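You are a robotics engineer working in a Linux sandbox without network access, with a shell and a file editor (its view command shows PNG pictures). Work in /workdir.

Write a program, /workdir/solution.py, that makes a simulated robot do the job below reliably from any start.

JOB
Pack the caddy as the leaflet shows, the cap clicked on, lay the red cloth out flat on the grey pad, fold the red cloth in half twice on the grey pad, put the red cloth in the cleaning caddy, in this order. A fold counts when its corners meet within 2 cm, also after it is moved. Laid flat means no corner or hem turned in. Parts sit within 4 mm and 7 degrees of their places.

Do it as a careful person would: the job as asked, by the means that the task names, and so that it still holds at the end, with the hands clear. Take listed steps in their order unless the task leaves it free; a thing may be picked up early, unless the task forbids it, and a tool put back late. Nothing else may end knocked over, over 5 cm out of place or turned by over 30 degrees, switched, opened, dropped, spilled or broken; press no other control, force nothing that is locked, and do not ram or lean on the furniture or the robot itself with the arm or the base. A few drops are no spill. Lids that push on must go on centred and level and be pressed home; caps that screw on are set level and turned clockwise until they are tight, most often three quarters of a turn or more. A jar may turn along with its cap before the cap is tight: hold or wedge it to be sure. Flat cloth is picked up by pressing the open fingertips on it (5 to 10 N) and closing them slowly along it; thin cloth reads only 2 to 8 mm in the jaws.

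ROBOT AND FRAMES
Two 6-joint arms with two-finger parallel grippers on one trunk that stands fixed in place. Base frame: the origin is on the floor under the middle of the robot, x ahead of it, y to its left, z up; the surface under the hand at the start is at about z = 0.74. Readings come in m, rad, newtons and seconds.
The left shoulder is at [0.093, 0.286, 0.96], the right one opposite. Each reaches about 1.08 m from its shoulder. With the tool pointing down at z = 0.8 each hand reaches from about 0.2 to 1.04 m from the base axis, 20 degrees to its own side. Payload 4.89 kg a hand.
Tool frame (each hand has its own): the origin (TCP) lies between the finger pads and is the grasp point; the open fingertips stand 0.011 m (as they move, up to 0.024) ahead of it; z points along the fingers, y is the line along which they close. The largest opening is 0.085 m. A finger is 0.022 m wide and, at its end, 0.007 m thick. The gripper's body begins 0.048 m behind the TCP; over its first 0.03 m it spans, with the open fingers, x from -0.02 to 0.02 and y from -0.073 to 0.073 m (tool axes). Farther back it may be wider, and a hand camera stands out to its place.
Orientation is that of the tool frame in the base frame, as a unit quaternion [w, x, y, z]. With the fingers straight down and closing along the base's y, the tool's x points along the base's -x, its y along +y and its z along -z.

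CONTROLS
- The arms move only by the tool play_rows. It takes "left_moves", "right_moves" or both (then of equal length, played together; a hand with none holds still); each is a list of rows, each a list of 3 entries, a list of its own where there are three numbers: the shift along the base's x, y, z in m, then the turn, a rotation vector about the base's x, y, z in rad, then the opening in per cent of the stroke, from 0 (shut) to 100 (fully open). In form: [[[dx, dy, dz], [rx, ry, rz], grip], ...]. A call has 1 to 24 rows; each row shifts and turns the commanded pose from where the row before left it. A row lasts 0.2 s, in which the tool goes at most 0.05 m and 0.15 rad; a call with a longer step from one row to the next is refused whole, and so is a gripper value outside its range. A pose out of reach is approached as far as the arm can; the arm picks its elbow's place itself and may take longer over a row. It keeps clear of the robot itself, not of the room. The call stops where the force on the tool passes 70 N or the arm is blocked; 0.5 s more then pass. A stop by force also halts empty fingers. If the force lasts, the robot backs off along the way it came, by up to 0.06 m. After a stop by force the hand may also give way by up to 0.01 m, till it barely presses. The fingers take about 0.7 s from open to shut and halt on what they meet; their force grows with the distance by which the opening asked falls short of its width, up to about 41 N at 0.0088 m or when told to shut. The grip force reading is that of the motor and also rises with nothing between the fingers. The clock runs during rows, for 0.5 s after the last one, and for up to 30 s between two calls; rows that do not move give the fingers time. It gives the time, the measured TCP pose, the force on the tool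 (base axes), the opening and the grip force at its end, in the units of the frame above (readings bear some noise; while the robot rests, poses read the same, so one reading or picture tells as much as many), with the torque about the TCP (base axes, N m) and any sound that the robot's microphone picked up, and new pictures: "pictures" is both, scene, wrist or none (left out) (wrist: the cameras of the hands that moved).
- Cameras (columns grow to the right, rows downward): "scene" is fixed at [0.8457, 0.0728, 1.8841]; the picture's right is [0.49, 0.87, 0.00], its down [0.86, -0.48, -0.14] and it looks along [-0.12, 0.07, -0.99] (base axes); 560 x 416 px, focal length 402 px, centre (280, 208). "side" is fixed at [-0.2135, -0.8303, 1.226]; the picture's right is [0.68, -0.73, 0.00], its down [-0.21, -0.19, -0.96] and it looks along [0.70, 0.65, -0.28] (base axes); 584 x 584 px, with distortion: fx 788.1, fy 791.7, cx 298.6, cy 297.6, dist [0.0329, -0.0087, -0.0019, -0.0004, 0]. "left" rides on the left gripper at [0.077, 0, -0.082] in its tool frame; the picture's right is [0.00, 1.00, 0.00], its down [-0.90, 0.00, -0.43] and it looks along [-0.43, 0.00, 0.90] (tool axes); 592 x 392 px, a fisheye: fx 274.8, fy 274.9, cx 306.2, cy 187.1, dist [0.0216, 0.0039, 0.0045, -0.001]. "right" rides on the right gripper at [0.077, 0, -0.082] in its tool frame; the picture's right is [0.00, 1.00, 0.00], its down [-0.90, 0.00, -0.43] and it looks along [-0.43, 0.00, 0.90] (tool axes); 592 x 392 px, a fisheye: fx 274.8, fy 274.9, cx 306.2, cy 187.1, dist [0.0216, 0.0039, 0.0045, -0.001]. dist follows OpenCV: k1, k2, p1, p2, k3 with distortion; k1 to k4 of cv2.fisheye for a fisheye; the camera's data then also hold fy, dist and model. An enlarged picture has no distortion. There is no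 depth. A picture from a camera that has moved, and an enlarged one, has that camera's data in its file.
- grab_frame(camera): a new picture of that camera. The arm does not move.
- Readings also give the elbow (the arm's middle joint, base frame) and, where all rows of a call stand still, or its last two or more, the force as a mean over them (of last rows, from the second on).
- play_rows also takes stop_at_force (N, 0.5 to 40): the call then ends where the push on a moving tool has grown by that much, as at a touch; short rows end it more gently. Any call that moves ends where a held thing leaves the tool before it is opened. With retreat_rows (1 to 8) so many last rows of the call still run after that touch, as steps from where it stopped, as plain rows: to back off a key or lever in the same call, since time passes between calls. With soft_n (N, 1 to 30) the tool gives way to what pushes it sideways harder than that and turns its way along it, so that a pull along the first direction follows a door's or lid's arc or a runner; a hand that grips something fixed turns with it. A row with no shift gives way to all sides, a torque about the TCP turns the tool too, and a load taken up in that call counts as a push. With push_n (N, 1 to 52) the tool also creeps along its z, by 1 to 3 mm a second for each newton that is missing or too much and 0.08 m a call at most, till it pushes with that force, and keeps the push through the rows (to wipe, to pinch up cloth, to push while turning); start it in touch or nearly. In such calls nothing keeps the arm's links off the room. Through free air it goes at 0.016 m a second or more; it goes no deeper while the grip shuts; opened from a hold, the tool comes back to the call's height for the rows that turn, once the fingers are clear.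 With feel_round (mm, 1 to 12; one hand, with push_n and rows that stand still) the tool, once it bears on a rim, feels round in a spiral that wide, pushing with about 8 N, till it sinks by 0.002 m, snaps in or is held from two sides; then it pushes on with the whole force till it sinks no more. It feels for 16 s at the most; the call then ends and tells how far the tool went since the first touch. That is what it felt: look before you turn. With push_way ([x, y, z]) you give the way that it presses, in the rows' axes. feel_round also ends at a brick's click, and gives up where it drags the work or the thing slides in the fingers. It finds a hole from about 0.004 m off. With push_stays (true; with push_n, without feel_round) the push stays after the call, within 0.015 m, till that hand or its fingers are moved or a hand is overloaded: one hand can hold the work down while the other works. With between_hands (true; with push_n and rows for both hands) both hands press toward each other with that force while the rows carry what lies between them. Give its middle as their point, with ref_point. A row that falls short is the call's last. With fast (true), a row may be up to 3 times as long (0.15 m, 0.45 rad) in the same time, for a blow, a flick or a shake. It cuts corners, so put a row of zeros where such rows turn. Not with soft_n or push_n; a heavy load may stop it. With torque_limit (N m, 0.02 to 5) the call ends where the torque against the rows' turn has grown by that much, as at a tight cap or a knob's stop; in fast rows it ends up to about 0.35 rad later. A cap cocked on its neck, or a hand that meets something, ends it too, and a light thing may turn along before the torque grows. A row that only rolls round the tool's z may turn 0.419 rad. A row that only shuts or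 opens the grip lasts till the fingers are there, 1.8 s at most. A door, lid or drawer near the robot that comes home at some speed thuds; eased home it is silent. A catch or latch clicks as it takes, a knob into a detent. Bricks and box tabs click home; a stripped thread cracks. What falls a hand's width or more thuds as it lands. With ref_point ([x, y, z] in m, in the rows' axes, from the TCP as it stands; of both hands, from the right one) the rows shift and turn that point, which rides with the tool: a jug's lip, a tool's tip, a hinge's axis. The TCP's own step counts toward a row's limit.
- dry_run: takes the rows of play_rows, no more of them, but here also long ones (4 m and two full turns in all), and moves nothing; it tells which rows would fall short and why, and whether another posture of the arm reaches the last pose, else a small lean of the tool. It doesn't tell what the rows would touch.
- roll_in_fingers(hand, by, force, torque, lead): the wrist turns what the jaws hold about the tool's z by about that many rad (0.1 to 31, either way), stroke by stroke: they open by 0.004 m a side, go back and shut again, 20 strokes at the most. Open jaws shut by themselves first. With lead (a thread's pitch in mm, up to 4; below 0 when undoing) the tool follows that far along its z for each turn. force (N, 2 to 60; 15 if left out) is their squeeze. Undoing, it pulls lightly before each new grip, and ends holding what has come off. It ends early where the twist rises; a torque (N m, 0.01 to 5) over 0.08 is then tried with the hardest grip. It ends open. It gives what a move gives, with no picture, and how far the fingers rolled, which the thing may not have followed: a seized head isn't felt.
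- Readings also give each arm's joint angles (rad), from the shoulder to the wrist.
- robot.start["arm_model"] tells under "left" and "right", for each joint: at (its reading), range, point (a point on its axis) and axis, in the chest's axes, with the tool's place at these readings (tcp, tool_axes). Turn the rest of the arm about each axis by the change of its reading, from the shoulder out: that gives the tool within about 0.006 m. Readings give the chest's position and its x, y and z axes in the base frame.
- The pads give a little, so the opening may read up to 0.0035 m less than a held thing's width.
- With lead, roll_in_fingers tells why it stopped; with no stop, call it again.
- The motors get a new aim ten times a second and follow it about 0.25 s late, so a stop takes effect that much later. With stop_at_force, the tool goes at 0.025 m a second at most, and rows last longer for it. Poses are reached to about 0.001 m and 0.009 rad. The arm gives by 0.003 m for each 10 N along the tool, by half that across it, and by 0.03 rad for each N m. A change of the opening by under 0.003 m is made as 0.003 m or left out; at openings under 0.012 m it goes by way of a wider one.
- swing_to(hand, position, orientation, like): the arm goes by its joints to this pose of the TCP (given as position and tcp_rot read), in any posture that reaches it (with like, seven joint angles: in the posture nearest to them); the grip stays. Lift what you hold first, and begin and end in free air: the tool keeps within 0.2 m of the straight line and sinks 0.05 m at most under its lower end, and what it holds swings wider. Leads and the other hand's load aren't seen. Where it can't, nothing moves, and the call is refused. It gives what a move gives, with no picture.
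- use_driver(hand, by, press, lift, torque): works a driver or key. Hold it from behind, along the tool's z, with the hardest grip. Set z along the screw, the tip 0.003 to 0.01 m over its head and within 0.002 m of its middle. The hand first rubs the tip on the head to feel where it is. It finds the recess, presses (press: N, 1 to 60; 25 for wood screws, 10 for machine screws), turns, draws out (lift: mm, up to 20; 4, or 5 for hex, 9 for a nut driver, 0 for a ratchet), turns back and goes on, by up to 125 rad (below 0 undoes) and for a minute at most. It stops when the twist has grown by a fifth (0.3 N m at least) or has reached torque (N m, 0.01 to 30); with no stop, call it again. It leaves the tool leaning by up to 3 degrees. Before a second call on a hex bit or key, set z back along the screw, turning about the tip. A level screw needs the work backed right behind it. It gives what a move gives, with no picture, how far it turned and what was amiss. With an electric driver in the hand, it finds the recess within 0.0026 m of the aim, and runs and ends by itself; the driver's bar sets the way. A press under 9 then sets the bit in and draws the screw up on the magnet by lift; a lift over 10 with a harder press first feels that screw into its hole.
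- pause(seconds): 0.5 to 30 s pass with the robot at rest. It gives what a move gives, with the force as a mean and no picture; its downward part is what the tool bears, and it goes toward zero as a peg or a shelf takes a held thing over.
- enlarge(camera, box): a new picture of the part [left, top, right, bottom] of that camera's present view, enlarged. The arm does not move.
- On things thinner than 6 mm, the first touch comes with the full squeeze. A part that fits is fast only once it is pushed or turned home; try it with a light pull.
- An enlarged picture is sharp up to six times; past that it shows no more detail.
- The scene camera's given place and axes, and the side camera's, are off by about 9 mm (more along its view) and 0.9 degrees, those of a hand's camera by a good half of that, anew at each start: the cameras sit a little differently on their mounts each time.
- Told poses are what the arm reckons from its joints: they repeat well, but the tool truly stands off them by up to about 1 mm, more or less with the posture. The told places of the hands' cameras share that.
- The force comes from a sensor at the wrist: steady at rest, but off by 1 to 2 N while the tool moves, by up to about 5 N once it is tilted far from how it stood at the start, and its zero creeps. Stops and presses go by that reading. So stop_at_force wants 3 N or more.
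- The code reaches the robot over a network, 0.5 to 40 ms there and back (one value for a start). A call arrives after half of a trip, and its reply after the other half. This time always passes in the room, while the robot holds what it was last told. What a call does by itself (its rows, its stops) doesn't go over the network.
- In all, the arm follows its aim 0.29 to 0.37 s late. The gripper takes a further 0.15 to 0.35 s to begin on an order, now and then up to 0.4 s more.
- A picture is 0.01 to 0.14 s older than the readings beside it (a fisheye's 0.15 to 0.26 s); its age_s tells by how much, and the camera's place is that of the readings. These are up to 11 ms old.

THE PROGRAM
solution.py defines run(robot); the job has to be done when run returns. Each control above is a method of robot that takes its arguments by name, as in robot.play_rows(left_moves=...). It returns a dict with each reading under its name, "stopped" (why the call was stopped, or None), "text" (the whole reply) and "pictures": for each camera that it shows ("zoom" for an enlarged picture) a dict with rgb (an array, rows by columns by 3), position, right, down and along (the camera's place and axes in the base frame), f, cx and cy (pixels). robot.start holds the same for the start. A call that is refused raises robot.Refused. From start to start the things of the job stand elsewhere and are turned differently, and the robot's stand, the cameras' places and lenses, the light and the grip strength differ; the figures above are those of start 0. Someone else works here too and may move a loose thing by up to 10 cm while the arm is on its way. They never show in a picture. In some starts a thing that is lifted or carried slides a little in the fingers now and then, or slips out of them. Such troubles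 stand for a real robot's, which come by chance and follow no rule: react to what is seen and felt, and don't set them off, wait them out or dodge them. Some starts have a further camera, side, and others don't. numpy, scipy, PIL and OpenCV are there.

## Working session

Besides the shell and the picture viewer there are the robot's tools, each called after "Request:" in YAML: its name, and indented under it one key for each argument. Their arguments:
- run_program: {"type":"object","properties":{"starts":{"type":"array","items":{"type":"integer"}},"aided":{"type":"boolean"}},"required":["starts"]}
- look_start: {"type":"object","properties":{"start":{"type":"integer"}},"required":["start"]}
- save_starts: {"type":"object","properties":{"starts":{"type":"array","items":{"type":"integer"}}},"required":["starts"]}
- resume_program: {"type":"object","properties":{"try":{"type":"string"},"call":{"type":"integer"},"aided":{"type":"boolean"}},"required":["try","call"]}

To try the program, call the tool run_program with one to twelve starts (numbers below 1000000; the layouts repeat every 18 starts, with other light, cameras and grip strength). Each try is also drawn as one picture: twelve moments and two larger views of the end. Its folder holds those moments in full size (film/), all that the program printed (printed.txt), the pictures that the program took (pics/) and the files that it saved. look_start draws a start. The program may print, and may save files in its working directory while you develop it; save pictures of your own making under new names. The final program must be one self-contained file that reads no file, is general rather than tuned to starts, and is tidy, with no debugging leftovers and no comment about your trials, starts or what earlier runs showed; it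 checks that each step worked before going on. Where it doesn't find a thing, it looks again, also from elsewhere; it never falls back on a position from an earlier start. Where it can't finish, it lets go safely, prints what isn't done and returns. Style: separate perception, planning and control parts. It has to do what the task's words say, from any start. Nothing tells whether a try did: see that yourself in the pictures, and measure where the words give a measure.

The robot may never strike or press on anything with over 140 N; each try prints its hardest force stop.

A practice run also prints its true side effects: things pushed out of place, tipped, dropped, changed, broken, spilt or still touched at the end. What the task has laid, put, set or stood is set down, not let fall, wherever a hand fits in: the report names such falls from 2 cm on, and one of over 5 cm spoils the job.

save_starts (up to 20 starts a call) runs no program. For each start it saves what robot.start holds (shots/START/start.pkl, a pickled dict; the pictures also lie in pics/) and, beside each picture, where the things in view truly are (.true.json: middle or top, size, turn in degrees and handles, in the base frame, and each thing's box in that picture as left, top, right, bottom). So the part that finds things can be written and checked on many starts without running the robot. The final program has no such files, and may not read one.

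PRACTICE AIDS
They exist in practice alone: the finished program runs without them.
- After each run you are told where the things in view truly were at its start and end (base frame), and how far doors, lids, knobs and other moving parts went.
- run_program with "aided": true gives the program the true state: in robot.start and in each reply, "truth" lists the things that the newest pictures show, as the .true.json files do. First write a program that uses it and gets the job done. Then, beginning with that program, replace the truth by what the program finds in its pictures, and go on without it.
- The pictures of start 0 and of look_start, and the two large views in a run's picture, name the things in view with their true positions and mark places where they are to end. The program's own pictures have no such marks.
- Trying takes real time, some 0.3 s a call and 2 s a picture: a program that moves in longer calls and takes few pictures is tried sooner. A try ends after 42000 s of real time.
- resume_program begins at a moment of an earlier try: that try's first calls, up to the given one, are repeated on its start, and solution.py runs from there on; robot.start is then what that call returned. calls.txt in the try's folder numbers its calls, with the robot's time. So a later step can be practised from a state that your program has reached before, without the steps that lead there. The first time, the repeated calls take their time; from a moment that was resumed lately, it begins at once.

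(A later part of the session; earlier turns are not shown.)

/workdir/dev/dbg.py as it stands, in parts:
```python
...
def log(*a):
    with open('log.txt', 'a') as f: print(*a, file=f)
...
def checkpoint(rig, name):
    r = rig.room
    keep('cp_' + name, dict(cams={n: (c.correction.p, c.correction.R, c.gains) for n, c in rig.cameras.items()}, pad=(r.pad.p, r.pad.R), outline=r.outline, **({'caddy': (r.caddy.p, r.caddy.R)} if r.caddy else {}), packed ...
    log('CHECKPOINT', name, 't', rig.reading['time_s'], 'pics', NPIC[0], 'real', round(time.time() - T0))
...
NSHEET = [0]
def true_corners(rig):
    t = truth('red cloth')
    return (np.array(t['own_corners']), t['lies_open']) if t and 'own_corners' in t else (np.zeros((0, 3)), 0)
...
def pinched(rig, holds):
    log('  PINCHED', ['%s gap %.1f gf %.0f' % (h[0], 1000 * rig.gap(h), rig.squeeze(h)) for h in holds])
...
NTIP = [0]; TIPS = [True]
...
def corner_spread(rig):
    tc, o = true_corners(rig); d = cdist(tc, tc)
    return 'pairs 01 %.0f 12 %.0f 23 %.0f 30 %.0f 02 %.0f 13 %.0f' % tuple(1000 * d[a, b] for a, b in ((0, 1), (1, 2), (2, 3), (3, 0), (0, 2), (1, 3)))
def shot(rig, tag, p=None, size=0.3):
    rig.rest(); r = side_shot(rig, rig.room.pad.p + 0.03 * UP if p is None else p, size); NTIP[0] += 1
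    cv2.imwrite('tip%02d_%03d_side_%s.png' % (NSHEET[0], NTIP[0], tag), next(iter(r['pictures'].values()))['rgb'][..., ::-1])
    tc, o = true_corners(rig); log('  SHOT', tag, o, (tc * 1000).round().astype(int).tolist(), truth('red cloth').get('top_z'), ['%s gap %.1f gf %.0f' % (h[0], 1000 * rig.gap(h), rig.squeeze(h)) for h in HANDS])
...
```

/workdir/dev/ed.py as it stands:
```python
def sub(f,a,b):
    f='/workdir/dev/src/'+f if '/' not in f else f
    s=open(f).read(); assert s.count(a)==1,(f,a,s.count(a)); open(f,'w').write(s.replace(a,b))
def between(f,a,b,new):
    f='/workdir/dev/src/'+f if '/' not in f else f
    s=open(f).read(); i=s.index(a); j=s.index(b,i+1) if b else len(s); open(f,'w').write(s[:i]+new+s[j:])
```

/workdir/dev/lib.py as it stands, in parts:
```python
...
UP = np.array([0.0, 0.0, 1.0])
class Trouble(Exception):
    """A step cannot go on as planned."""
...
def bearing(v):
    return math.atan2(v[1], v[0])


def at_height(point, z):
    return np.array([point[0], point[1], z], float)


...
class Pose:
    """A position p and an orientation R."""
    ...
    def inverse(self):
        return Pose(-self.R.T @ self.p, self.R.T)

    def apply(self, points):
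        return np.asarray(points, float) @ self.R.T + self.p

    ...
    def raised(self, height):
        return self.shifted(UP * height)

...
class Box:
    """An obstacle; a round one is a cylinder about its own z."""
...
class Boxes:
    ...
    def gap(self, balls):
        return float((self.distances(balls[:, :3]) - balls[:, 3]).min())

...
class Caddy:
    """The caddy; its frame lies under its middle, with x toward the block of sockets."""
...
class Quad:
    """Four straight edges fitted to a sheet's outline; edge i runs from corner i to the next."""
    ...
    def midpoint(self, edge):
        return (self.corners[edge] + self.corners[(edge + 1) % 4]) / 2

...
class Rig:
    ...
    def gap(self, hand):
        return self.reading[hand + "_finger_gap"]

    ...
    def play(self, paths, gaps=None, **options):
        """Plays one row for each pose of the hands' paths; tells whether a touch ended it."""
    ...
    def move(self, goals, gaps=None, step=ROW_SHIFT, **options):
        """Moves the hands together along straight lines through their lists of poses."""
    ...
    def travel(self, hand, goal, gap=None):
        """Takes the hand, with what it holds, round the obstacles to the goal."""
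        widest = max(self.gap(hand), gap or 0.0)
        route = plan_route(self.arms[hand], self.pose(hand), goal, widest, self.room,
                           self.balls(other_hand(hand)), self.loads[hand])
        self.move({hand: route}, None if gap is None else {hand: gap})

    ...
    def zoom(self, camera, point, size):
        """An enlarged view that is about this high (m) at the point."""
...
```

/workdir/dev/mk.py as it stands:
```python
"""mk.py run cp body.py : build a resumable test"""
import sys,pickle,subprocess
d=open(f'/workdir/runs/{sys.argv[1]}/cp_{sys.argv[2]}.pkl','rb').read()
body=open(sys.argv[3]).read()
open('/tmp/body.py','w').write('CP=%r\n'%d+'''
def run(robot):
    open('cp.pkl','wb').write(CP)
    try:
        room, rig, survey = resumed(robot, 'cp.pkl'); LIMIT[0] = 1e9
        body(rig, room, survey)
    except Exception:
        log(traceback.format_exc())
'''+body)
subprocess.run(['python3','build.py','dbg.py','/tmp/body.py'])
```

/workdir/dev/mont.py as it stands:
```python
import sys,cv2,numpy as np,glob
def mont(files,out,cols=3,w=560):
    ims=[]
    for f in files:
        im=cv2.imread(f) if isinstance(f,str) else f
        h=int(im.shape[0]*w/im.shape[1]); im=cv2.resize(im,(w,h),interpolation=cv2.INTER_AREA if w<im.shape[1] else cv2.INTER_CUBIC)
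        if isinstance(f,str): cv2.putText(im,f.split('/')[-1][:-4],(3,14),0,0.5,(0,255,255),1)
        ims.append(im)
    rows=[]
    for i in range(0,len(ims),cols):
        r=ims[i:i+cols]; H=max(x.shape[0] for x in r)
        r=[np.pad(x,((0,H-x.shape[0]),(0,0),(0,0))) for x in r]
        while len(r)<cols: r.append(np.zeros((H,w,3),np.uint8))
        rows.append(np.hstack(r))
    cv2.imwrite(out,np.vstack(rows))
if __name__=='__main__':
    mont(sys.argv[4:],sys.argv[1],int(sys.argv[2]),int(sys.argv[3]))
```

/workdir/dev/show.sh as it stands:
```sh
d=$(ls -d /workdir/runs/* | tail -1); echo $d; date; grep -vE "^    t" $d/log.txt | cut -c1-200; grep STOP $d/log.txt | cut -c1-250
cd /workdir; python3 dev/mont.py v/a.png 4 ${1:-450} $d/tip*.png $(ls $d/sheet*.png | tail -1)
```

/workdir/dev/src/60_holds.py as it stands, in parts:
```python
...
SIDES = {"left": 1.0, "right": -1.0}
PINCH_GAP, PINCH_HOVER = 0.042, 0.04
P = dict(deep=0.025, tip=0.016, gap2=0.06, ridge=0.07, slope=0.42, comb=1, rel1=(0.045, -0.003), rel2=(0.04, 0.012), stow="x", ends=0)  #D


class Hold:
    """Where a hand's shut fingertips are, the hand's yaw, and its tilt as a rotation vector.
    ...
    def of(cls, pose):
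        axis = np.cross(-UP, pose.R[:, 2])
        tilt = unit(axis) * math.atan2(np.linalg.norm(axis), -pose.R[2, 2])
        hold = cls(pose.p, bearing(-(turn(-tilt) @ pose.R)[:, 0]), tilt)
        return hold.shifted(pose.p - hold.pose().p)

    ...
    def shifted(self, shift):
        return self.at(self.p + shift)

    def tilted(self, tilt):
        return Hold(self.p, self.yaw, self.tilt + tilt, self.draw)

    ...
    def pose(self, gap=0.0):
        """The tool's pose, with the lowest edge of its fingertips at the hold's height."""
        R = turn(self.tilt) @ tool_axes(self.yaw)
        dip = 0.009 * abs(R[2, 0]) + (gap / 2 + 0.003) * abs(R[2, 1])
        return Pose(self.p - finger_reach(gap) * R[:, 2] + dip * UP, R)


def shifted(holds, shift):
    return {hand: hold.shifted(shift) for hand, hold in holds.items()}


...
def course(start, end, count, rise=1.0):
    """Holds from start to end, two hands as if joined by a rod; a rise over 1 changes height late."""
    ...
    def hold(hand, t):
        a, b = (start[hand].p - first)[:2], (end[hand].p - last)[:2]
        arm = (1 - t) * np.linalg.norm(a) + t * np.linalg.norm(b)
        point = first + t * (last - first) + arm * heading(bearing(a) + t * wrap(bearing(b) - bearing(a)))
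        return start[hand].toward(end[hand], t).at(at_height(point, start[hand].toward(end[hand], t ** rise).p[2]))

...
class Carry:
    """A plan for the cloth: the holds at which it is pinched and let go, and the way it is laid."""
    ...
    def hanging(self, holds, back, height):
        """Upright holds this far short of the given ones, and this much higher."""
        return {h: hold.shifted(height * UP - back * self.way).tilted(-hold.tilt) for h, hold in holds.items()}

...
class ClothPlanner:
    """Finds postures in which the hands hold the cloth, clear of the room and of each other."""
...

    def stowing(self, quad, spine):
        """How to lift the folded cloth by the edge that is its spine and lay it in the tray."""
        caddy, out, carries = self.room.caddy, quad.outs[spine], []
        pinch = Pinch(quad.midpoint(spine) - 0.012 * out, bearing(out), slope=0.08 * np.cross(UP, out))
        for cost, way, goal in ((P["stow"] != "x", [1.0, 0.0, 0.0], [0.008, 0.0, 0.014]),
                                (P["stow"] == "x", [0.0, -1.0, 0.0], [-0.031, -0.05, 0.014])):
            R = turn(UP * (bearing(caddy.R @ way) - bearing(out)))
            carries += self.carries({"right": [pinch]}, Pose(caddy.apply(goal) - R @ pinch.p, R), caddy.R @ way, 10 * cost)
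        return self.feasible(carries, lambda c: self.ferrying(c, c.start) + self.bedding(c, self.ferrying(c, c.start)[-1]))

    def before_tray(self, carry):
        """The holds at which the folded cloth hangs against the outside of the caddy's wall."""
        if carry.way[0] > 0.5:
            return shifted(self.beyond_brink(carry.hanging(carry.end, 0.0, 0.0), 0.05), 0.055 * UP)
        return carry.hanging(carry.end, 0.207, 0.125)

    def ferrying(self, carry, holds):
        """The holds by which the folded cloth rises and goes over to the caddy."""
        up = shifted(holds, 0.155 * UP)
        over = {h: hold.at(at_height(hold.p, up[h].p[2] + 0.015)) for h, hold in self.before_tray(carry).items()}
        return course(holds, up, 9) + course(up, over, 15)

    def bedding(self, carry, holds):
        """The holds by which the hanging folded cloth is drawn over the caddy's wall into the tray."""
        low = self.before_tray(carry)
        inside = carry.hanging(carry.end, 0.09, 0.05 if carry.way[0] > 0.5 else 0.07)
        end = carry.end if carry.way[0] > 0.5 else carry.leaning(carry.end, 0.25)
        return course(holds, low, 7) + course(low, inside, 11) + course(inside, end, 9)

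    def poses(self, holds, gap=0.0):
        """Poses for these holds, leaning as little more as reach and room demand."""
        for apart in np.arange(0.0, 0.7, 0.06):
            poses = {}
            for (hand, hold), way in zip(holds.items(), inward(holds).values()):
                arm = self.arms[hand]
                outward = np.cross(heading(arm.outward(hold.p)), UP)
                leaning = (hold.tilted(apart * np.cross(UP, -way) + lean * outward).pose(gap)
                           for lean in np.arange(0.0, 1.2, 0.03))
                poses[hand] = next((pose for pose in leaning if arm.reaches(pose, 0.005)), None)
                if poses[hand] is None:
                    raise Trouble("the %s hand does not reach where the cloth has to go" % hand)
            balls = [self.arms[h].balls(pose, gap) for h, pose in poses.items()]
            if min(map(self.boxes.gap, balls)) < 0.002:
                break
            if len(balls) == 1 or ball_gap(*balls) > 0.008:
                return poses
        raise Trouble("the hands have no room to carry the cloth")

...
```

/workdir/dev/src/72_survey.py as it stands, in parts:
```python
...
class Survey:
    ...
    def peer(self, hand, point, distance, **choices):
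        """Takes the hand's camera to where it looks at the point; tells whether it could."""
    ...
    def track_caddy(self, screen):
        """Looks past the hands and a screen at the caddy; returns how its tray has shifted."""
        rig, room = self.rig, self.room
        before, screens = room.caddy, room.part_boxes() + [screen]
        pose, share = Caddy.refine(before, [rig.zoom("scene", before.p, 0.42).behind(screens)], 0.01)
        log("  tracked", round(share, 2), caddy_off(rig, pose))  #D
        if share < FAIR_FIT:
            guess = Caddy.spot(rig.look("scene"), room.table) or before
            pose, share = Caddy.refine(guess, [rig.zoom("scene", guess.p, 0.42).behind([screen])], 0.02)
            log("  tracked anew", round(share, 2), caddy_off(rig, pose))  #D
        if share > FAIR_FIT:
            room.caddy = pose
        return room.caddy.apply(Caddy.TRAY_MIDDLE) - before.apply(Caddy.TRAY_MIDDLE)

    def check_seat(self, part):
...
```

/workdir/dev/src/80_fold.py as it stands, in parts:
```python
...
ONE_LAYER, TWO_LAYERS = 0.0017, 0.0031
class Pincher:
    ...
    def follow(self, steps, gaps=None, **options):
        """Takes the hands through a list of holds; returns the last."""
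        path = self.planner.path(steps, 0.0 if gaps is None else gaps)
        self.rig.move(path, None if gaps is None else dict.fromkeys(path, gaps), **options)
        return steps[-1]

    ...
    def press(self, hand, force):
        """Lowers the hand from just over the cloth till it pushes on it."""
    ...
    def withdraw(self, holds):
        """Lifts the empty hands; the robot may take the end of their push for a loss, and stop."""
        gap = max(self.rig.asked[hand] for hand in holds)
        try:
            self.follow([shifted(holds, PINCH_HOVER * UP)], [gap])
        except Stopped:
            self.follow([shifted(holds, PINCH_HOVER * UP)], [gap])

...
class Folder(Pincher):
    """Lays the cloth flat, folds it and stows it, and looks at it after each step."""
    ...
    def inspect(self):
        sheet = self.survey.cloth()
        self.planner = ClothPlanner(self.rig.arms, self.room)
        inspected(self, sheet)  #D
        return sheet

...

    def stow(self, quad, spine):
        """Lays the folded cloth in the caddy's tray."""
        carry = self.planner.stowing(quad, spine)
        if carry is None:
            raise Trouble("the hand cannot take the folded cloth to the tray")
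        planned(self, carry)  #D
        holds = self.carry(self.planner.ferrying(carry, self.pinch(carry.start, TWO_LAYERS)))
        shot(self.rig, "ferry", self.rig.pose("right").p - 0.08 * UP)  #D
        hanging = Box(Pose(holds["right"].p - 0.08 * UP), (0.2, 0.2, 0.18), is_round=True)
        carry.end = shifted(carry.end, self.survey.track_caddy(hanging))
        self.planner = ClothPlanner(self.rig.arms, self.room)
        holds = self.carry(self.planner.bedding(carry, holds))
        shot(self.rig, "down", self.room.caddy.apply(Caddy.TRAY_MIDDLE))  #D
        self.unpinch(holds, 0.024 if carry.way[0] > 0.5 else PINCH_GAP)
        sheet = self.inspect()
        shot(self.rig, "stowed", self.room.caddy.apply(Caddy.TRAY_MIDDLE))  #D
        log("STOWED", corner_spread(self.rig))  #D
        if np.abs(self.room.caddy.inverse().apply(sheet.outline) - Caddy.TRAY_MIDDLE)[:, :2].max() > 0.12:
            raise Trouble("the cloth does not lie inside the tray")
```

View /workdir/v/a.png

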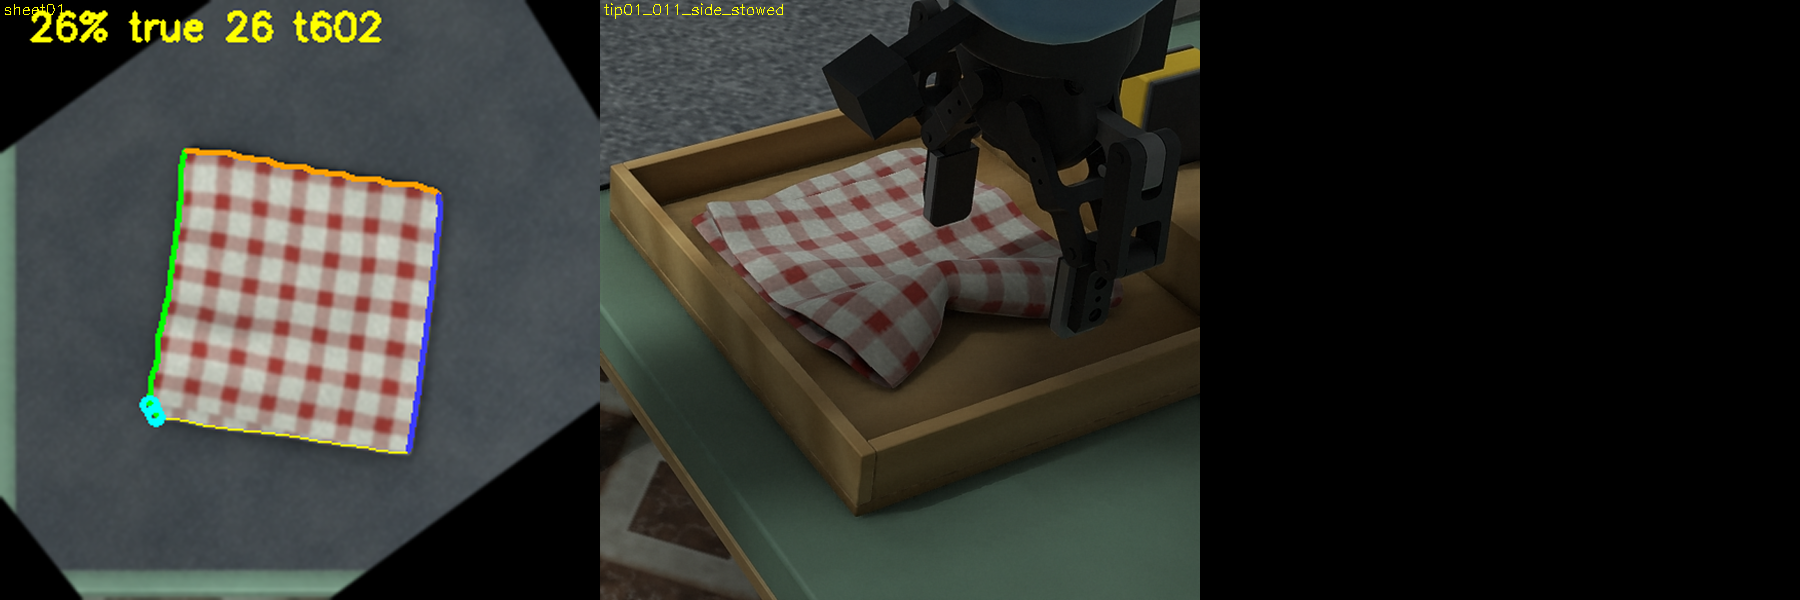

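```bash
cd /workdir/dev; cp -r src ../v/src_ctx11; cat ed.py; grep -n "def finger_reach" -A8 src/*.py; grep -n "class Caddy" -A32 src/30_fixtures.py; cat fakebody.py; cat src/55_room.py | sed -n 1,70p
```

```text
def sub(f,a,b):
    f='/workdir/dev/src/'+f if '/' not in f else f
    s=open(f).read(); assert s.count(a)==1,(f,a,s.count(a)); open(f,'w').write(s.replace(a,b))
def between(f,a,b,new):
    f='/workdir/dev/src/'+f if '/' not in f else f
    s=open(f).read(); i=s.index(a); j=s.index(b,i+1) if b else len(s); open(f,'w').write(s[:i]+new+s[j:])
src/50_kin.py:5:def finger_reach(gap):
src/50_kin.py-6-    """How far the fingertips stand ahead of the TCP at this opening."""
src/50_kin.py-7-    return 0.024 - 0.013 * (min(gap, STROKE) / STROKE) ** 2.4
src/50_kin.py-8-
src/50_kin.py-9-
src/50_kin.py-10-@functools.lru_cache(maxsize=64)
src/50_kin.py-11-def hand_balls(gap):
src/50_kin.py-12-    """Balls (x, y, z, radius) that fill the gripper and its camera, in tool axes."""
src/50_kin.py-13-    tip, side = finger_reach(gap), gap / 2
83:class Caddy:
84-    """The caddy; its frame lies under its middle, with x toward the block of sockets."""
85-
86-    SIZE, BLOCK, HEIGHT = (0.28, 0.224), 0.07, 0.042
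87-    WALL, WALL_HEIGHT, FLOOR, SOCKET_DEPTH = 0.007, 0.028, 0.006, 0.034
88-    TRAY_MIDDLE = np.array([-0.031, 0.0, FLOOR])
89-    ROUND_SOCKET = np.array([0.105, 0.068, HEIGHT])
90-    WIDE_SOCKET = np.array([0.105, -0.003, HEIGHT])
91-    SMALL_SOCKET = np.array([0.105, -0.072, HEIGHT])
92-
93-    @classmethod
94-    def edges(cls, eye):
95-        edges = (Edges.ring(cls.ROUND_SOCKET, 0.022, BRIGHT, inward=True)
96-                 + Edges.frame(cls.WIDE_SOCKET, (0.047, 0.027), BRIGHT, 0.003, inward=True)
97-                 + Edges.frame(cls.SMALL_SOCKET, (0.018, 0.018), BRIGHT, 0.002, inward=True))
98-        top = Edges.frame(np.array([0.105, 0.0, cls.HEIGHT]), (cls.BLOCK, cls.SIZE[1]), WOODEN)
99-        top = top.only((top.outward[:, 0] > -0.5) & (((eye - top.points) * top.outward).sum(1) < 0))
100-        foot = Edges.frame(np.zeros(3), cls.SIZE, WOODEN, 0.008)
101-        return edges + top + foot.only(((eye - foot.points) * foot.outward).sum(1) > 0.02)
102-
103-    @classmethod
104-    def spot(cls, view, table):
105-        plan = Plan(at_height(WORK_AREA[0], table + 0.025), WORK_AREA[1], 0.005)
106-        colours = Colours(plan.picture(view))
107-        score, pose = best_rectangle(plan, colours.wood, ~colours.wood, cls.SIZE,
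108-                                     np.radians(np.arange(-90, 90, 4)))
109-        if score < 0.65:
110-            return None
111-        guesses = [Pose(at_height(pose.p, table), pose.R @ turn(UP * a)) for a in (0, math.pi)]
112-        return max((cls.refine(g, [view], 0.02) for g in guesses), key=lambda fit: fit[1])[0]
113-
114-    @classmethod
115-    def refine(cls, pose, views, reach=0.005):
"""fakebody.py start x y yaw : dry run of body() with a folded quad"""
import sys
args=sys.argv[1:]; sys.argv=sys.argv[:1]
from fake import *
n=int(args[0]); R,room,T=t_cloth.setup(n); r2=s.Room(); r2.pad=s.Pose(room.pad.p); r2.caddy=s.Pose(room.caddy.p); r2.packed=set(s.PARTS); r2.leaflet=room.leaflet; r2.outline=np.array([[-1,0,room.pad.p[0]-0.19]])
bot=Bot(pickle.load(open(f'/workdir/shots/{n}/start.pkl','rb'))); rig=s.Rig(bot,r2); rig.move(s.PARKING)
def Q(m,a,b,yaw=0):
    q=t_cloth.Q(m,a,b,yaw); S=s.Sheet.__new__(s.Sheet); c=q.corners; S.outline=np.vstack([np.linspace(c[i],c[(i+1)%4],100) for i in range(4)]); S.depth=lambda p: np.ones(len(p)); S.share=0.25; q.sheet=S; q.flaw=lambda f:None; return q
q=Q(np.array([float(args[1]),float(args[2]),0.746]),.15,.15,float(args[3]))
s.Quad=lambda sh:q; s.Folder.inspect=lambda f:q.sheet; s.tipshot=lambda *a:0
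class Sv: track_caddy=staticmethod(lambda b: np.zeros(3))
s.body(rig,r2,Sv); print(open('log.txt').read())
SLIDE = 0.03


class Room:
    """What stands where, as far as it is known."""

    SEATS = {part: Pose(socket + UP * (middle - Caddy.SOCKET_DEPTH), turn(UP * math.pi / 2))
             for part, socket, middle in ((BOTTLE, Caddy.ROUND_SOCKET, 0.063),
                                          (CAP, Caddy.ROUND_SOCKET, 0.116),
                                          (ERASER, Caddy.WIDE_SOCKET, 0.0425),
                                          (BRUSH, Caddy.SMALL_SOCKET, 0.0675))}

    def __init__(self):
        self.pad = self.caddy = self.leaflet = self.heap = self.outline = None
        self.loose = {}
        self.packed = set()

    @property
    def table(self):
        return self.pad.p[2] - Pad.THICKNESS

    @property
    def brink(self):
        """How far before the pad's middle the table ends."""
        runs = np.arange(Pad.SIDE / 2, 0.4, 0.002)
        return runs[within(self.outline, self.pad.apply(np.outer(runs, [-1.0, 0.0, 0.0])))].max(initial=runs[0])

    def seat(self, part):
        return self.caddy @ self.SEATS[part]

    def level_at(self, points):
        """Height of the table, the pad or the caddy under the points."""
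        level = np.where((np.abs(self.pad.inverse().apply(points)[..., :2]) < Pad.SIDE / 2).all(-1),
                         self.pad.p[2], self.table)
        if self.caddy is None:
            return level
        local = self.caddy.inverse().apply(points)[..., :2]
        floor = np.where(local[..., 0] > Caddy.SIZE[0] / 2 - Caddy.BLOCK, Caddy.HEIGHT, Caddy.FLOOR)
        return np.where((np.abs(local) < np.array(Caddy.SIZE) / 2).all(-1), self.table + floor, level)

    def part_boxes(self, without=None):
        poses = {**self.loose, **{part: self.seat(part) for part in self.packed}}
        return [box for part, pose in poses.items() if part is not without
                for box in part.boxes(pose)]

    def boxes(self, without=None, cloth=True):
        """All that stands up from the table."""
        return (self.part_boxes(without) + ([] if self.caddy is None else Caddy.boxes(self.caddy))
                + [box for box in (self.leaflet, self.heap if cloth else None) if box is not None])


def glide(arm, a, b):
    """Close poses from a to b, along which the wrist stays inside its range."""
    tilt = np.cross(a.R[:, 2], b.R[:, 2])
    tilt = unit(tilt) * math.atan2(np.linalg.norm(tilt), a.R[:, 2] @ b.R[:, 2])
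    first, last = arm.roll(a), arm.roll(b)

    def between(count):
        return [arm.rolled(a.p + t * (b.p - a.p), turn(t * tilt) @ a.R[:, 2], first + t * (last - first))
                for t in np.arange(count + 1) / count]

    rough = between(8)
    swing = max(np.linalg.norm(turn_between(p.R, q.R)) for p, q in zip(rough, rough[1:])) * 8
    return between(max(1, math.ceil(np.linalg.norm(b.p - a.p) / 0.038), math.ceil(swing / 0.125)))[1:]


def plan_route(arm, start, goal, gap, room, other_arm, load=None):
    """A path from start to goal that keeps clear and low; load is (part, its pose in the tool)."""
    boxes = Boxes(room.boxes(without=load and load[0]))
```

```bash
cd /workdir/dev; cat > /tmp/p1.py <<'EOF'
from ed import *
between('60_holds.py','    def stowing(self, quad, spine):','    def poses(self, holds, gap=0.0):','''    def stowing(self, quad, spine):
        """Where the right hand's inner finger rests on the folded cloth, on the pad and in the tray."""
        caddy, out = self.room.caddy, quad.outs[spine]
        way = -caddy.R[:, 1]
        start = Hold(at_height(quad.midpoint(spine) - P["bite"] * out, self.room.pad.p[2]), bearing(out) + math.pi / 2)
        end = Hold(caddy.apply(Caddy.TRAY_MIDDLE) + 0.018 * way + 0.005 * UP, bearing(way) + math.pi / 2)
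        return Carry(0.0, {"right": start}, {"right": end}, way)

    @staticmethod
    def straddling(hold, gap):
        """The open hand with its inner finger on top of the four layers, and its outer one on the pad."""
        slope = min(FOUR_DEEP / (gap + 0.007), 0.12)
        return (hold.shifted((FOUR_DEEP - slope * (gap + 0.007)) * UP - gap / 2 * hold.line)
                .tilted(slope * np.cross(hold.line, UP)).pose(gap))

    @staticmethod
    def ferrying(carry, holds):
        """The holds by which the folded cloth rises and goes over to the caddy."""
        up = {h: hold.shifted(0.135 * UP + 0.06 * hold.line).tilted(-hold.tilt) for h, hold in holds.items()}
        return course(holds, up, 12, 0.7) + course(up, carry.hanging(carry.end, 0.17, 0.125), 12)

    @staticmethod
    def bedding(carry, holds):
        """The holds by which the hanging folded cloth is drawn over the caddy's wall into the tray."""
        low, inside = carry.hanging(carry.end, 0.145, 0.085), carry.hanging(carry.end, 0.06, 0.04)
        return course(holds, low, 4) + course(low, inside, 8) + course(inside, carry.end, 7)

''')
sub('60_holds.py','PINCH_GAP, PINCH_HOVER = 0.042, 0.04\n','PINCH_GAP, PINCH_HOVER = 0.042, 0.04\nSTRADDLE_GAP, FOUR_DEEP = 0.082, 0.0027\n')
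sub('60_holds.py','stow="x", ends=0)','bite=0.07, stroke=0.014, ends=0)')
between('80_fold.py','    def stow(self, quad, spine):',None,'''    def bunch(self, hold):
        """Straddles the folded cloth from its spine and shuts the fingers, so that all layers arch up in them."""
        rig, straddling = self.rig, functools.partial(self.planner.straddling, hold)
        wide = straddling(STRADDLE_GAP)
        rig.travel("right", wide.raised(PINCH_HOVER), STRADDLE_GAP)
        rig.move({"right": wide.raised(0.005)}, step=0.01, stop_at_force=5.0)
        self.press("right", 9.0)
        sunk, gaps = rig.pose("right").p[2] - wide.p[2], np.linspace(STRADDLE_GAP, 0.016, 17)[1:]
        rig.play({"right": [straddling(gap).raised(sunk - 0.0003) for gap in gaps]}, {"right": gaps})
        rig.play({"right": [straddling(0.009).raised(sunk)] * 8}, {"right": 0.0})
        pinched(rig, ["right"])  #D
        if rig.gap("right") < 2 * TWO_LAYERS:
            raise Trouble("the fingers did not catch all layers")
        return {"right": Hold.of(rig.pose("right"))}

    def unbunch(self, way):
        """Opens the fingers in the tray; the inner one strokes the top layer, which has lagged, back to the hem."""
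        self.press("right", 3.0)
        holds, parts = {"right": Hold.of(self.rig.pose("right"))}, np.arange(1, 13) / 12
        self.withdraw(self.follow([shifted(holds, t * (0.033 - P["stroke"]) * way) for t in parts], 0.009 + 0.066 * parts))

    def stow(self, quad, spine):
        """Lays the folded cloth in the caddy's tray."""
        carry = self.planner.stowing(quad, spine)
        holds = self.carry(self.planner.ferrying(carry, self.bunch(carry.start["right"])))
        shot(self.rig, "ferry", self.rig.pose("right").p - 0.08 * UP)  #D
        self.survey.track_caddy(Box(Pose(holds["right"].p - 0.08 * UP), (0.2, 0.2, 0.18), is_round=True))
        self.planner = ClothPlanner(self.rig.arms, self.room)
        carry = self.planner.stowing(quad, spine)
        self.carry(self.planner.bedding(carry, holds))
        shot(self.rig, "down", self.room.caddy.apply(Caddy.TRAY_MIDDLE))  #D
        self.unbunch(carry.way)
        shot(self.rig, "stowed", self.room.caddy.apply(Caddy.TRAY_MIDDLE))  #D
        sheet = self.inspect()
        log("STOWED", corner_spread(self.rig)); checkpoint(self.rig, "stowed")  #D
        if np.abs(self.room.caddy.inverse().apply(sheet.outline) - Caddy.TRAY_MIDDLE)[:, :2].max() > 0.12:
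            raise Trouble("the cloth does not lie inside the tray")
''')
sub('72_survey.py','''"""Looks past the hands and a screen at the caddy; returns how its tray has shifted."""''','''"""Looks at the caddy past the hands and a screen."""''')
sub('72_survey.py','''        return room.caddy.apply(Caddy.TRAY_MIDDLE) - before.apply(Caddy.TRAY_MIDDLE)\n''','')
EOF
PYTHONPATH=. python3 /tmp/p1.py
cat > b_q.py <<'EOF'
def close(f, tag, p):
    rig = f.rig
    if f.survey.peer('right', p, 0.2, leans=np.arange(0.0, 0.9, 0.1)):
        v = rig.zoom('right', p, 0.22); NTIP[0] += 1
        cv2.imwrite('tip%02d_%03d_%s.png' % (NSHEET[0], NTIP[0], tag), LASTPIC[0]['rgb'][..., ::-1])
def stroke(f, point, run, force):
    rig = f.rig; a = {'right': Hold(point, bearing(run) - math.pi / 2)}
    rig.travel('right', f.planner.poses(shifted(a, PINCH_HOVER * UP))['right'], 0.0)
    f.follow(course(shifted(a, PINCH_HOVER * UP), shifted(a, 0.008 * UP), 3))
    f.press('right', force); a = {'right': Hold.of(rig.pose('right'))}
    f.withdraw(f.follow(course(a, shifted(a, run), 6) + [shifted(a, run)]))
def body(rig, room, survey):
    f = Folder(rig, room, survey)
    quad = Quad(f.inspect())
    f.stow(quad, 0)
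    tc = true_corners(rig)[0]
    if not len(tc): return
    close(f, 'close', at_height(room.caddy.apply(Caddy.TRAY_MIDDLE), 0.75))
    m = room.caddy.apply(Caddy.TRAY_MIDDLE); way = -room.caddy.R[:, 1]; c = at_height(tc.mean(0), m[2])
    sx = np.sign((c - m) @ room.caddy.R[:, 0]) * room.caddy.R[:, 0]
    stroke(f, c + 0.05 * way - 0.035 * sx, -0.012 * way, 3.0)
    shot(rig, "stroked", m); f.inspect(); log("STROKED", corner_spread(rig))
EOF
sed -i 's/class Sv: track_caddy=staticmethod(lambda b: np.zeros(3))/class Sv: track_caddy=staticmethod(lambda b: None)\ns.checkpoint=lambda *a:0/' fakebody.py
python3 mk.py 031_start9 fold2 b_q.py; python3 fakebody.py 9 0.752 -0.018 -0.16 2>&1 | tail -32 | cut -c1-200
```

```text
3079 lines
Traceback (most recent call last):
  File "/workdir/dev/fakebody.py", line 13, in <module>
    s.body(rig,r2,Sv); print(open('log.txt').read())
    ~~~~~~^^^^^^^^^^^
  File "/workdir/solution.py", line 3072, in body
    f.stow(quad, 0)
    ~~~~~~^^^^^^^^^
  File "/workdir/solution.py", line 2823, in stow
    holds = self.carry(self.planner.ferrying(carry, self.bunch(carry.start["right"])))
                                                    ~~~~~~~~~~^^^^^^^^^^^^^^^^^^^^^^
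  File "/workdir/solution.py", line 2811, in bunch
    raise Trouble("the fingers did not catch all layers")
solution.Trouble: the fingers did not catch all layers
```

```bash
cd /workdir/dev; cat fake.py | head -60
```

```text
"""dry test of the cloth control with a kinematic stand-in robot"""
import sys; sys.path.insert(0,'/workdir'); import os; os.makedirs('/tmp/fk',exist_ok=True)
import t_cloth, solution as s, numpy as np, pickle, copy
from scipy.spatial.transform import Rotation
D=t_cloth.D; os.chdir('/tmp/fk'); open('log.txt','w')
class Bot:
    def __init__(b,st): b.start=st; b.r={k:copy.deepcopy(v) for k,v in st.items()}; b.r['stopped']=None; b.r['text']=''; b.rows=0
    def play_rows(b,**k):
        for h in s.HANDS:
            rows=k.get(h+'_moves',[]); assert len(rows)<=24
            for i,(d,r,g) in enumerate(rows):
                assert np.linalg.norm(d)<=0.05 and np.linalg.norm(r)<=0.15 and 0<=g<=100,(d,r,g)
                b.r[h+'_position']=(np.array(b.r[h+'_position'])+d).tolist(); w,x,y,z=b.r[h+'_tcp_rot']
                x,y,z,w=(Rotation.from_rotvec(r)*Rotation.from_quat([x,y,z,w])).as_quat(); b.r[h+'_tcp_rot']=[w,x,y,z]; b.r[h+'_finger_gap']=max(g*0.00085,0.006)
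            if rows: b.r[h+'_wrist_force']=[0,0,k.get('push_n',0)]; n=len(rows)
        b.r['time_s']+=0.2*n+0.5
        if k.get('stop_at_force')==3.0 and abs(b.r['left_position'][1]-b.r['right_position'][1])>0.22: return dict(b.r,stopped='as much as was asked')
        return dict(b.r)
    def pause(b,seconds): return dict(b.r)
s.TIPS[0]=False; s.hung=lambda *a:0; s.corners_now=lambda *a:0; s.balance=lambda *a:0; s.shot=lambda *a:0; s.checkpoint=lambda *a:0; s.corner_spread=lambda *a:0; s.LIMIT[0]=1e9
for n in map(int,sys.argv[1:]):
    R,room,T=t_cloth.setup(n); r2=s.Room(); r2.pad=s.Pose(room.pad.p); r2.caddy=s.Pose(room.caddy.p); r2.packed=set(s.PARTS); r2.leaflet=room.leaflet; r2.outline=np.array([[-1,0,room.pad.p[0]-0.19]])
    bot=Bot(pickle.load(open(f'/workdir/shots/{n}/start.pkl','rb'))); rig=s.Rig(bot,r2); f=s.Folder(rig,r2,None); rig.move(s.PARKING); m=r2.pad.p+[0,0.01,0.002]
    def tr(tag,fn):
        t=bot.r['time_s']
        try: fn(); rig.park()
        except s.Trouble as e:
            import traceback; print(n,tag,'TROUBLE',e,[(x.name,x.line[:50]) for x in traceback.extract_tb(e.__traceback__)][2:5]); f.free_hands()
        return '%s %.0f'%(tag,bot.r['time_s']-t)
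    out=[]
    def Q(m,a,b,yaw=0):
        q=t_cloth.Q(m,a,b,yaw); S=s.Sheet.__new__(s.Sheet); c=q.corners; S.outline=np.vstack([np.linspace(c[i],c[(i+1)%4],100) for i in range(4)]); S.depth=lambda p: np.ones(len(p)); S.share=0.25; q.sheet=S; q.flaw=lambda f:None; return q
    import glob
    f.inspect=lambda: Q(m,.2,.2).sheet
    class Sv: track_caddy=staticmethod(lambda b: np.zeros(3)); cloth_middle=staticmethod(lambda: m)
    f.survey=Sv; RQ=s.Quad if 'RQ' not in globals() else RQ
    if os.environ.get('SPREAD'):
      s.Quad=lambda sh: Q(m+[-0.09,0.02,0],.2,.296,0.05)
      for fn in ['027_start0/sheet01','027_start0/sheet03','027_start4/sheet01','027_start4/sheet03','027_start4/sheet05','027_start4/sheet08','026_start0/sheet05','027_start8/sheet01','027_start8/sheet03']:
        S=t_cloth.rebuild(pickle.load(open(f'/workdir/runs/{fn}.pkl','rb'))); S.__class__=s.Sheet; S=t_cloth.moved(S,(np.array(T['red cloth']['centre']) if fn.endswith('01') else m+[-0.05,0.05,0])-S.outline.mean(0)); g=s.opening_grabs(S,None,None)
        out.append(tr(fn[8:]+str([len(x.places) for x in g]),lambda: out.append(next((i for i,x in enumerate(g) if f.open_out(x)),'NO WAY'))))
      for e in range(4): out.append(tr('slide%d'%e,lambda: f.slide(Q(m-0.06*s.heading(e*np.pi/2),.296,.296,0.05),e)))
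    s.Quad=lambda sh: Q(m,.148,.148)
    for comb in (1,0):
        s.P['comb']=comb; out.append(tr('f1/%d'%comb,lambda: f.fold(Q(m,.296,.296))))
    out.append(tr('f2 turn',lambda: f.fold(Q(m+[-0.035,0,0],.148,.296),0))); out.append(tr('f2 straight',lambda: f.fold(Q(m,.296,.148),3)))
    f.inspect=lambda: Q(r2.caddy.apply(s.Caddy.TRAY_MIDDLE),.15,.15).sheet
    for k in 'xy':
      s.P['stow']=k; out.append(tr('stow'+k,lambda: f.stow(Q(m+[-0.035,0,0],.148,.148),0)))
    print(n,out)
```

```bash
cd /workdir/dev; sed -i 's/max(g\*0.00085,0.006)/max(g*0.00085,0.008)/' fake.py; python3 fakebody.py 9 0.752 -0.018 -0.16 2>&1 | tail -32 | cut -c1-200
```

```text
Traceback (most recent call last):
  File "/workdir/dev/fakebody.py", line 13, in <module>
    s.body(rig,r2,Sv); print(open('log.txt').read())
    ~~~~~~^^^^^^^^^^^
  File "/workdir/solution.py", line 3072, in body
    f.stow(quad, 0)
    ~~~~~~^^^^^^^^^
  File "/workdir/solution.py", line 2835, in stow
    raise Trouble("the cloth does not lie inside the tray")
solution.Trouble: the cloth does not lie inside the tray
```

Request:
resume_program:
  try: "031_start9"
  call: 315
  aided: true

```text
start 9: the program ran to its end; ended at 669 s after 48 calls; force stops 0; side effects: none; picture: runs/039_start9/film.png
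truly, at the start (base frame, m): mister bottle middle [0.864, 0.343, 0.803], turned -60.0 degrees; felt eraser middle [0.842, 0.197, 0.782], turned 113.0 degrees; dusting brush middle [0.662, 0.276, 0.748], turned -7.0 degrees; mister cap middle [1.002, 0.327, 0.756], turned -127.0 degrees; red cloth middle [0.768, 0.305, 0.764], its own corners [[0.742, 0.409, 0.749], [0.796, 0.337, 0.746], [0.712, 0.2, 0.741], [0.725, 0.36, 0.756]], 24% lying open; grey pad top [0.78, -0.035, 0.744], turned -90.0 degrees; cleaning caddy top [0.739, -0.345, 0.746], turned -90.0 degrees; cleaning caddy middle [0.77, -0.345, 0.761], turned -90.0 degrees
truly, at the end (base frame, m): mister bottle middle [0.872, -0.279, 0.811], turned 175.0 degrees; felt eraser middle [0.87, -0.348, 0.79], turned 90.0 degrees; dusting brush middle [0.872, -0.418, 0.816], turned 90.0 degrees; mister cap middle [0.872, -0.279, 0.864], turned -122.0 degrees; red cloth middle [0.734, -0.329, 0.752], its own corners [[0.796, -0.253, 0.747], [0.795, -0.254, 0.749], [0.795, -0.255, 0.751], [0.803, -0.262, 0.759]], 24% lying open; grey pad top [0.78, -0.035, 0.744], turned -90.0 degrees; cleaning caddy top [0.734, -0.347, 0.746], turned -90.0 degrees
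```

```bash
sh /workdir/dev/show.sh
```

```text
/workdir/runs/039_start9
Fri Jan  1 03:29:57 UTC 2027
overview caddy  heap (array([ 0.7536, -0.019 ,  0.7697]), array([0.0743, 0.0736, 0.03  ]))
SHEET 1  area 0.259 true 0.26 [[694, 66, 745], [689, 63, 745], [687, 62, 746], [694, 65, 754]] hems ['154/149', '149/133', '148/131', '145/116'] t602 real 6
  QUAD [[814, -101], [839, 44], [688, 67], [666, -82]] len [147. 153. 150. 150.] blunt [3. 1. 4. 2.] dents [2. 3. 2. 2.] bulge 2
  press right F 9.3 off 24 z 0.7454
  PINCHED ['r gap 10.8 gf 19']
  SHOT ferry 0.09 [[782, -190, 750], [780, -179, 754], [786, -177, 758], [789, -164, 776]] 0.898 ['l gap 21.6 gf 0', 'r gap 8.8 gf 15']
  tracked 0.96 err [-0.9 -1.1  0. ] yaw 0.5/-90.0
  SHOT down 0.23 [[796, -253, 747], [795, -255, 749], [795, -256, 751], [804, -275, 755]] 0.783 ['l gap 21.6 gf 0', 'r gap 9.2 gf 15']
  press right F 3.2 off 19 z 0.7505
  SHOT stowed 0.25 [[796, -253, 747], [795, -255, 749], [795, -255, 751], [805, -273, 755]] 0.776 ['l gap 21.6 gf 0', 'r gap 75.6 gf 0']
overview caddy err [-0.7 -1.6 -0.4] yaw 0.6/-90.0 heap (array([ 0.7292, -0.3297,  0.7697]), array([0.0755, 0.0709, 0.03  ]))
SHEET 2  area 0.241 true 0.25 [[796, -253, 747], [795, -255, 749], [795, -255, 751], [805, -273, 755]] hems ['145/118', '128/104', '146/104', '136/65'] t645 real 283
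  QUAD [[808, -402], [806, -253], [648, -267], [666, -404]] len [149. 159. 138. 142.] blunt [ 1. 11.  3.  5.] dents [ 9.  8.  4. 11.] bulge 4
STOWED pairs 01 3 12 2 23 21 30 23 02 5 13 21
CHECKPOINT stowed t 644.9 pics 7 real 283
  press right F 3.0 off -20 z 0.7494
  SHOT stroked 0.24 [[796, -253, 747], [795, -254, 749], [795, -255, 751], [803, -262, 759]] 0.776 ['l gap 21.6 gf 0', 'r gap 0.0 gf 17']
overview caddy err [-0.7 -1.6 -0.5] yaw 0.6/-90.0 heap (array([ 0.7294, -0.3296,  0.7697]), array([0.0757, 0.071 , 0.03  ]))
SHEET 3  area 0.240 true 0.24 [[796, -253, 747], [795, -254, 749], [795, -255, 751], [803, -262, 759]] hems ['145/129', '136/119', '141/108', '136/65'] t669 real 365
  QUAD [[809, -399], [804, -253], [649, -267], [666, -404]] len [146. 156. 138. 143.] blunt [1. 9. 2. 5.] dents [ 7.  6.  4. 10.] bulge 5
STROKED pairs 01 2 12 2 23 13 30 17 02 5 13 15
```

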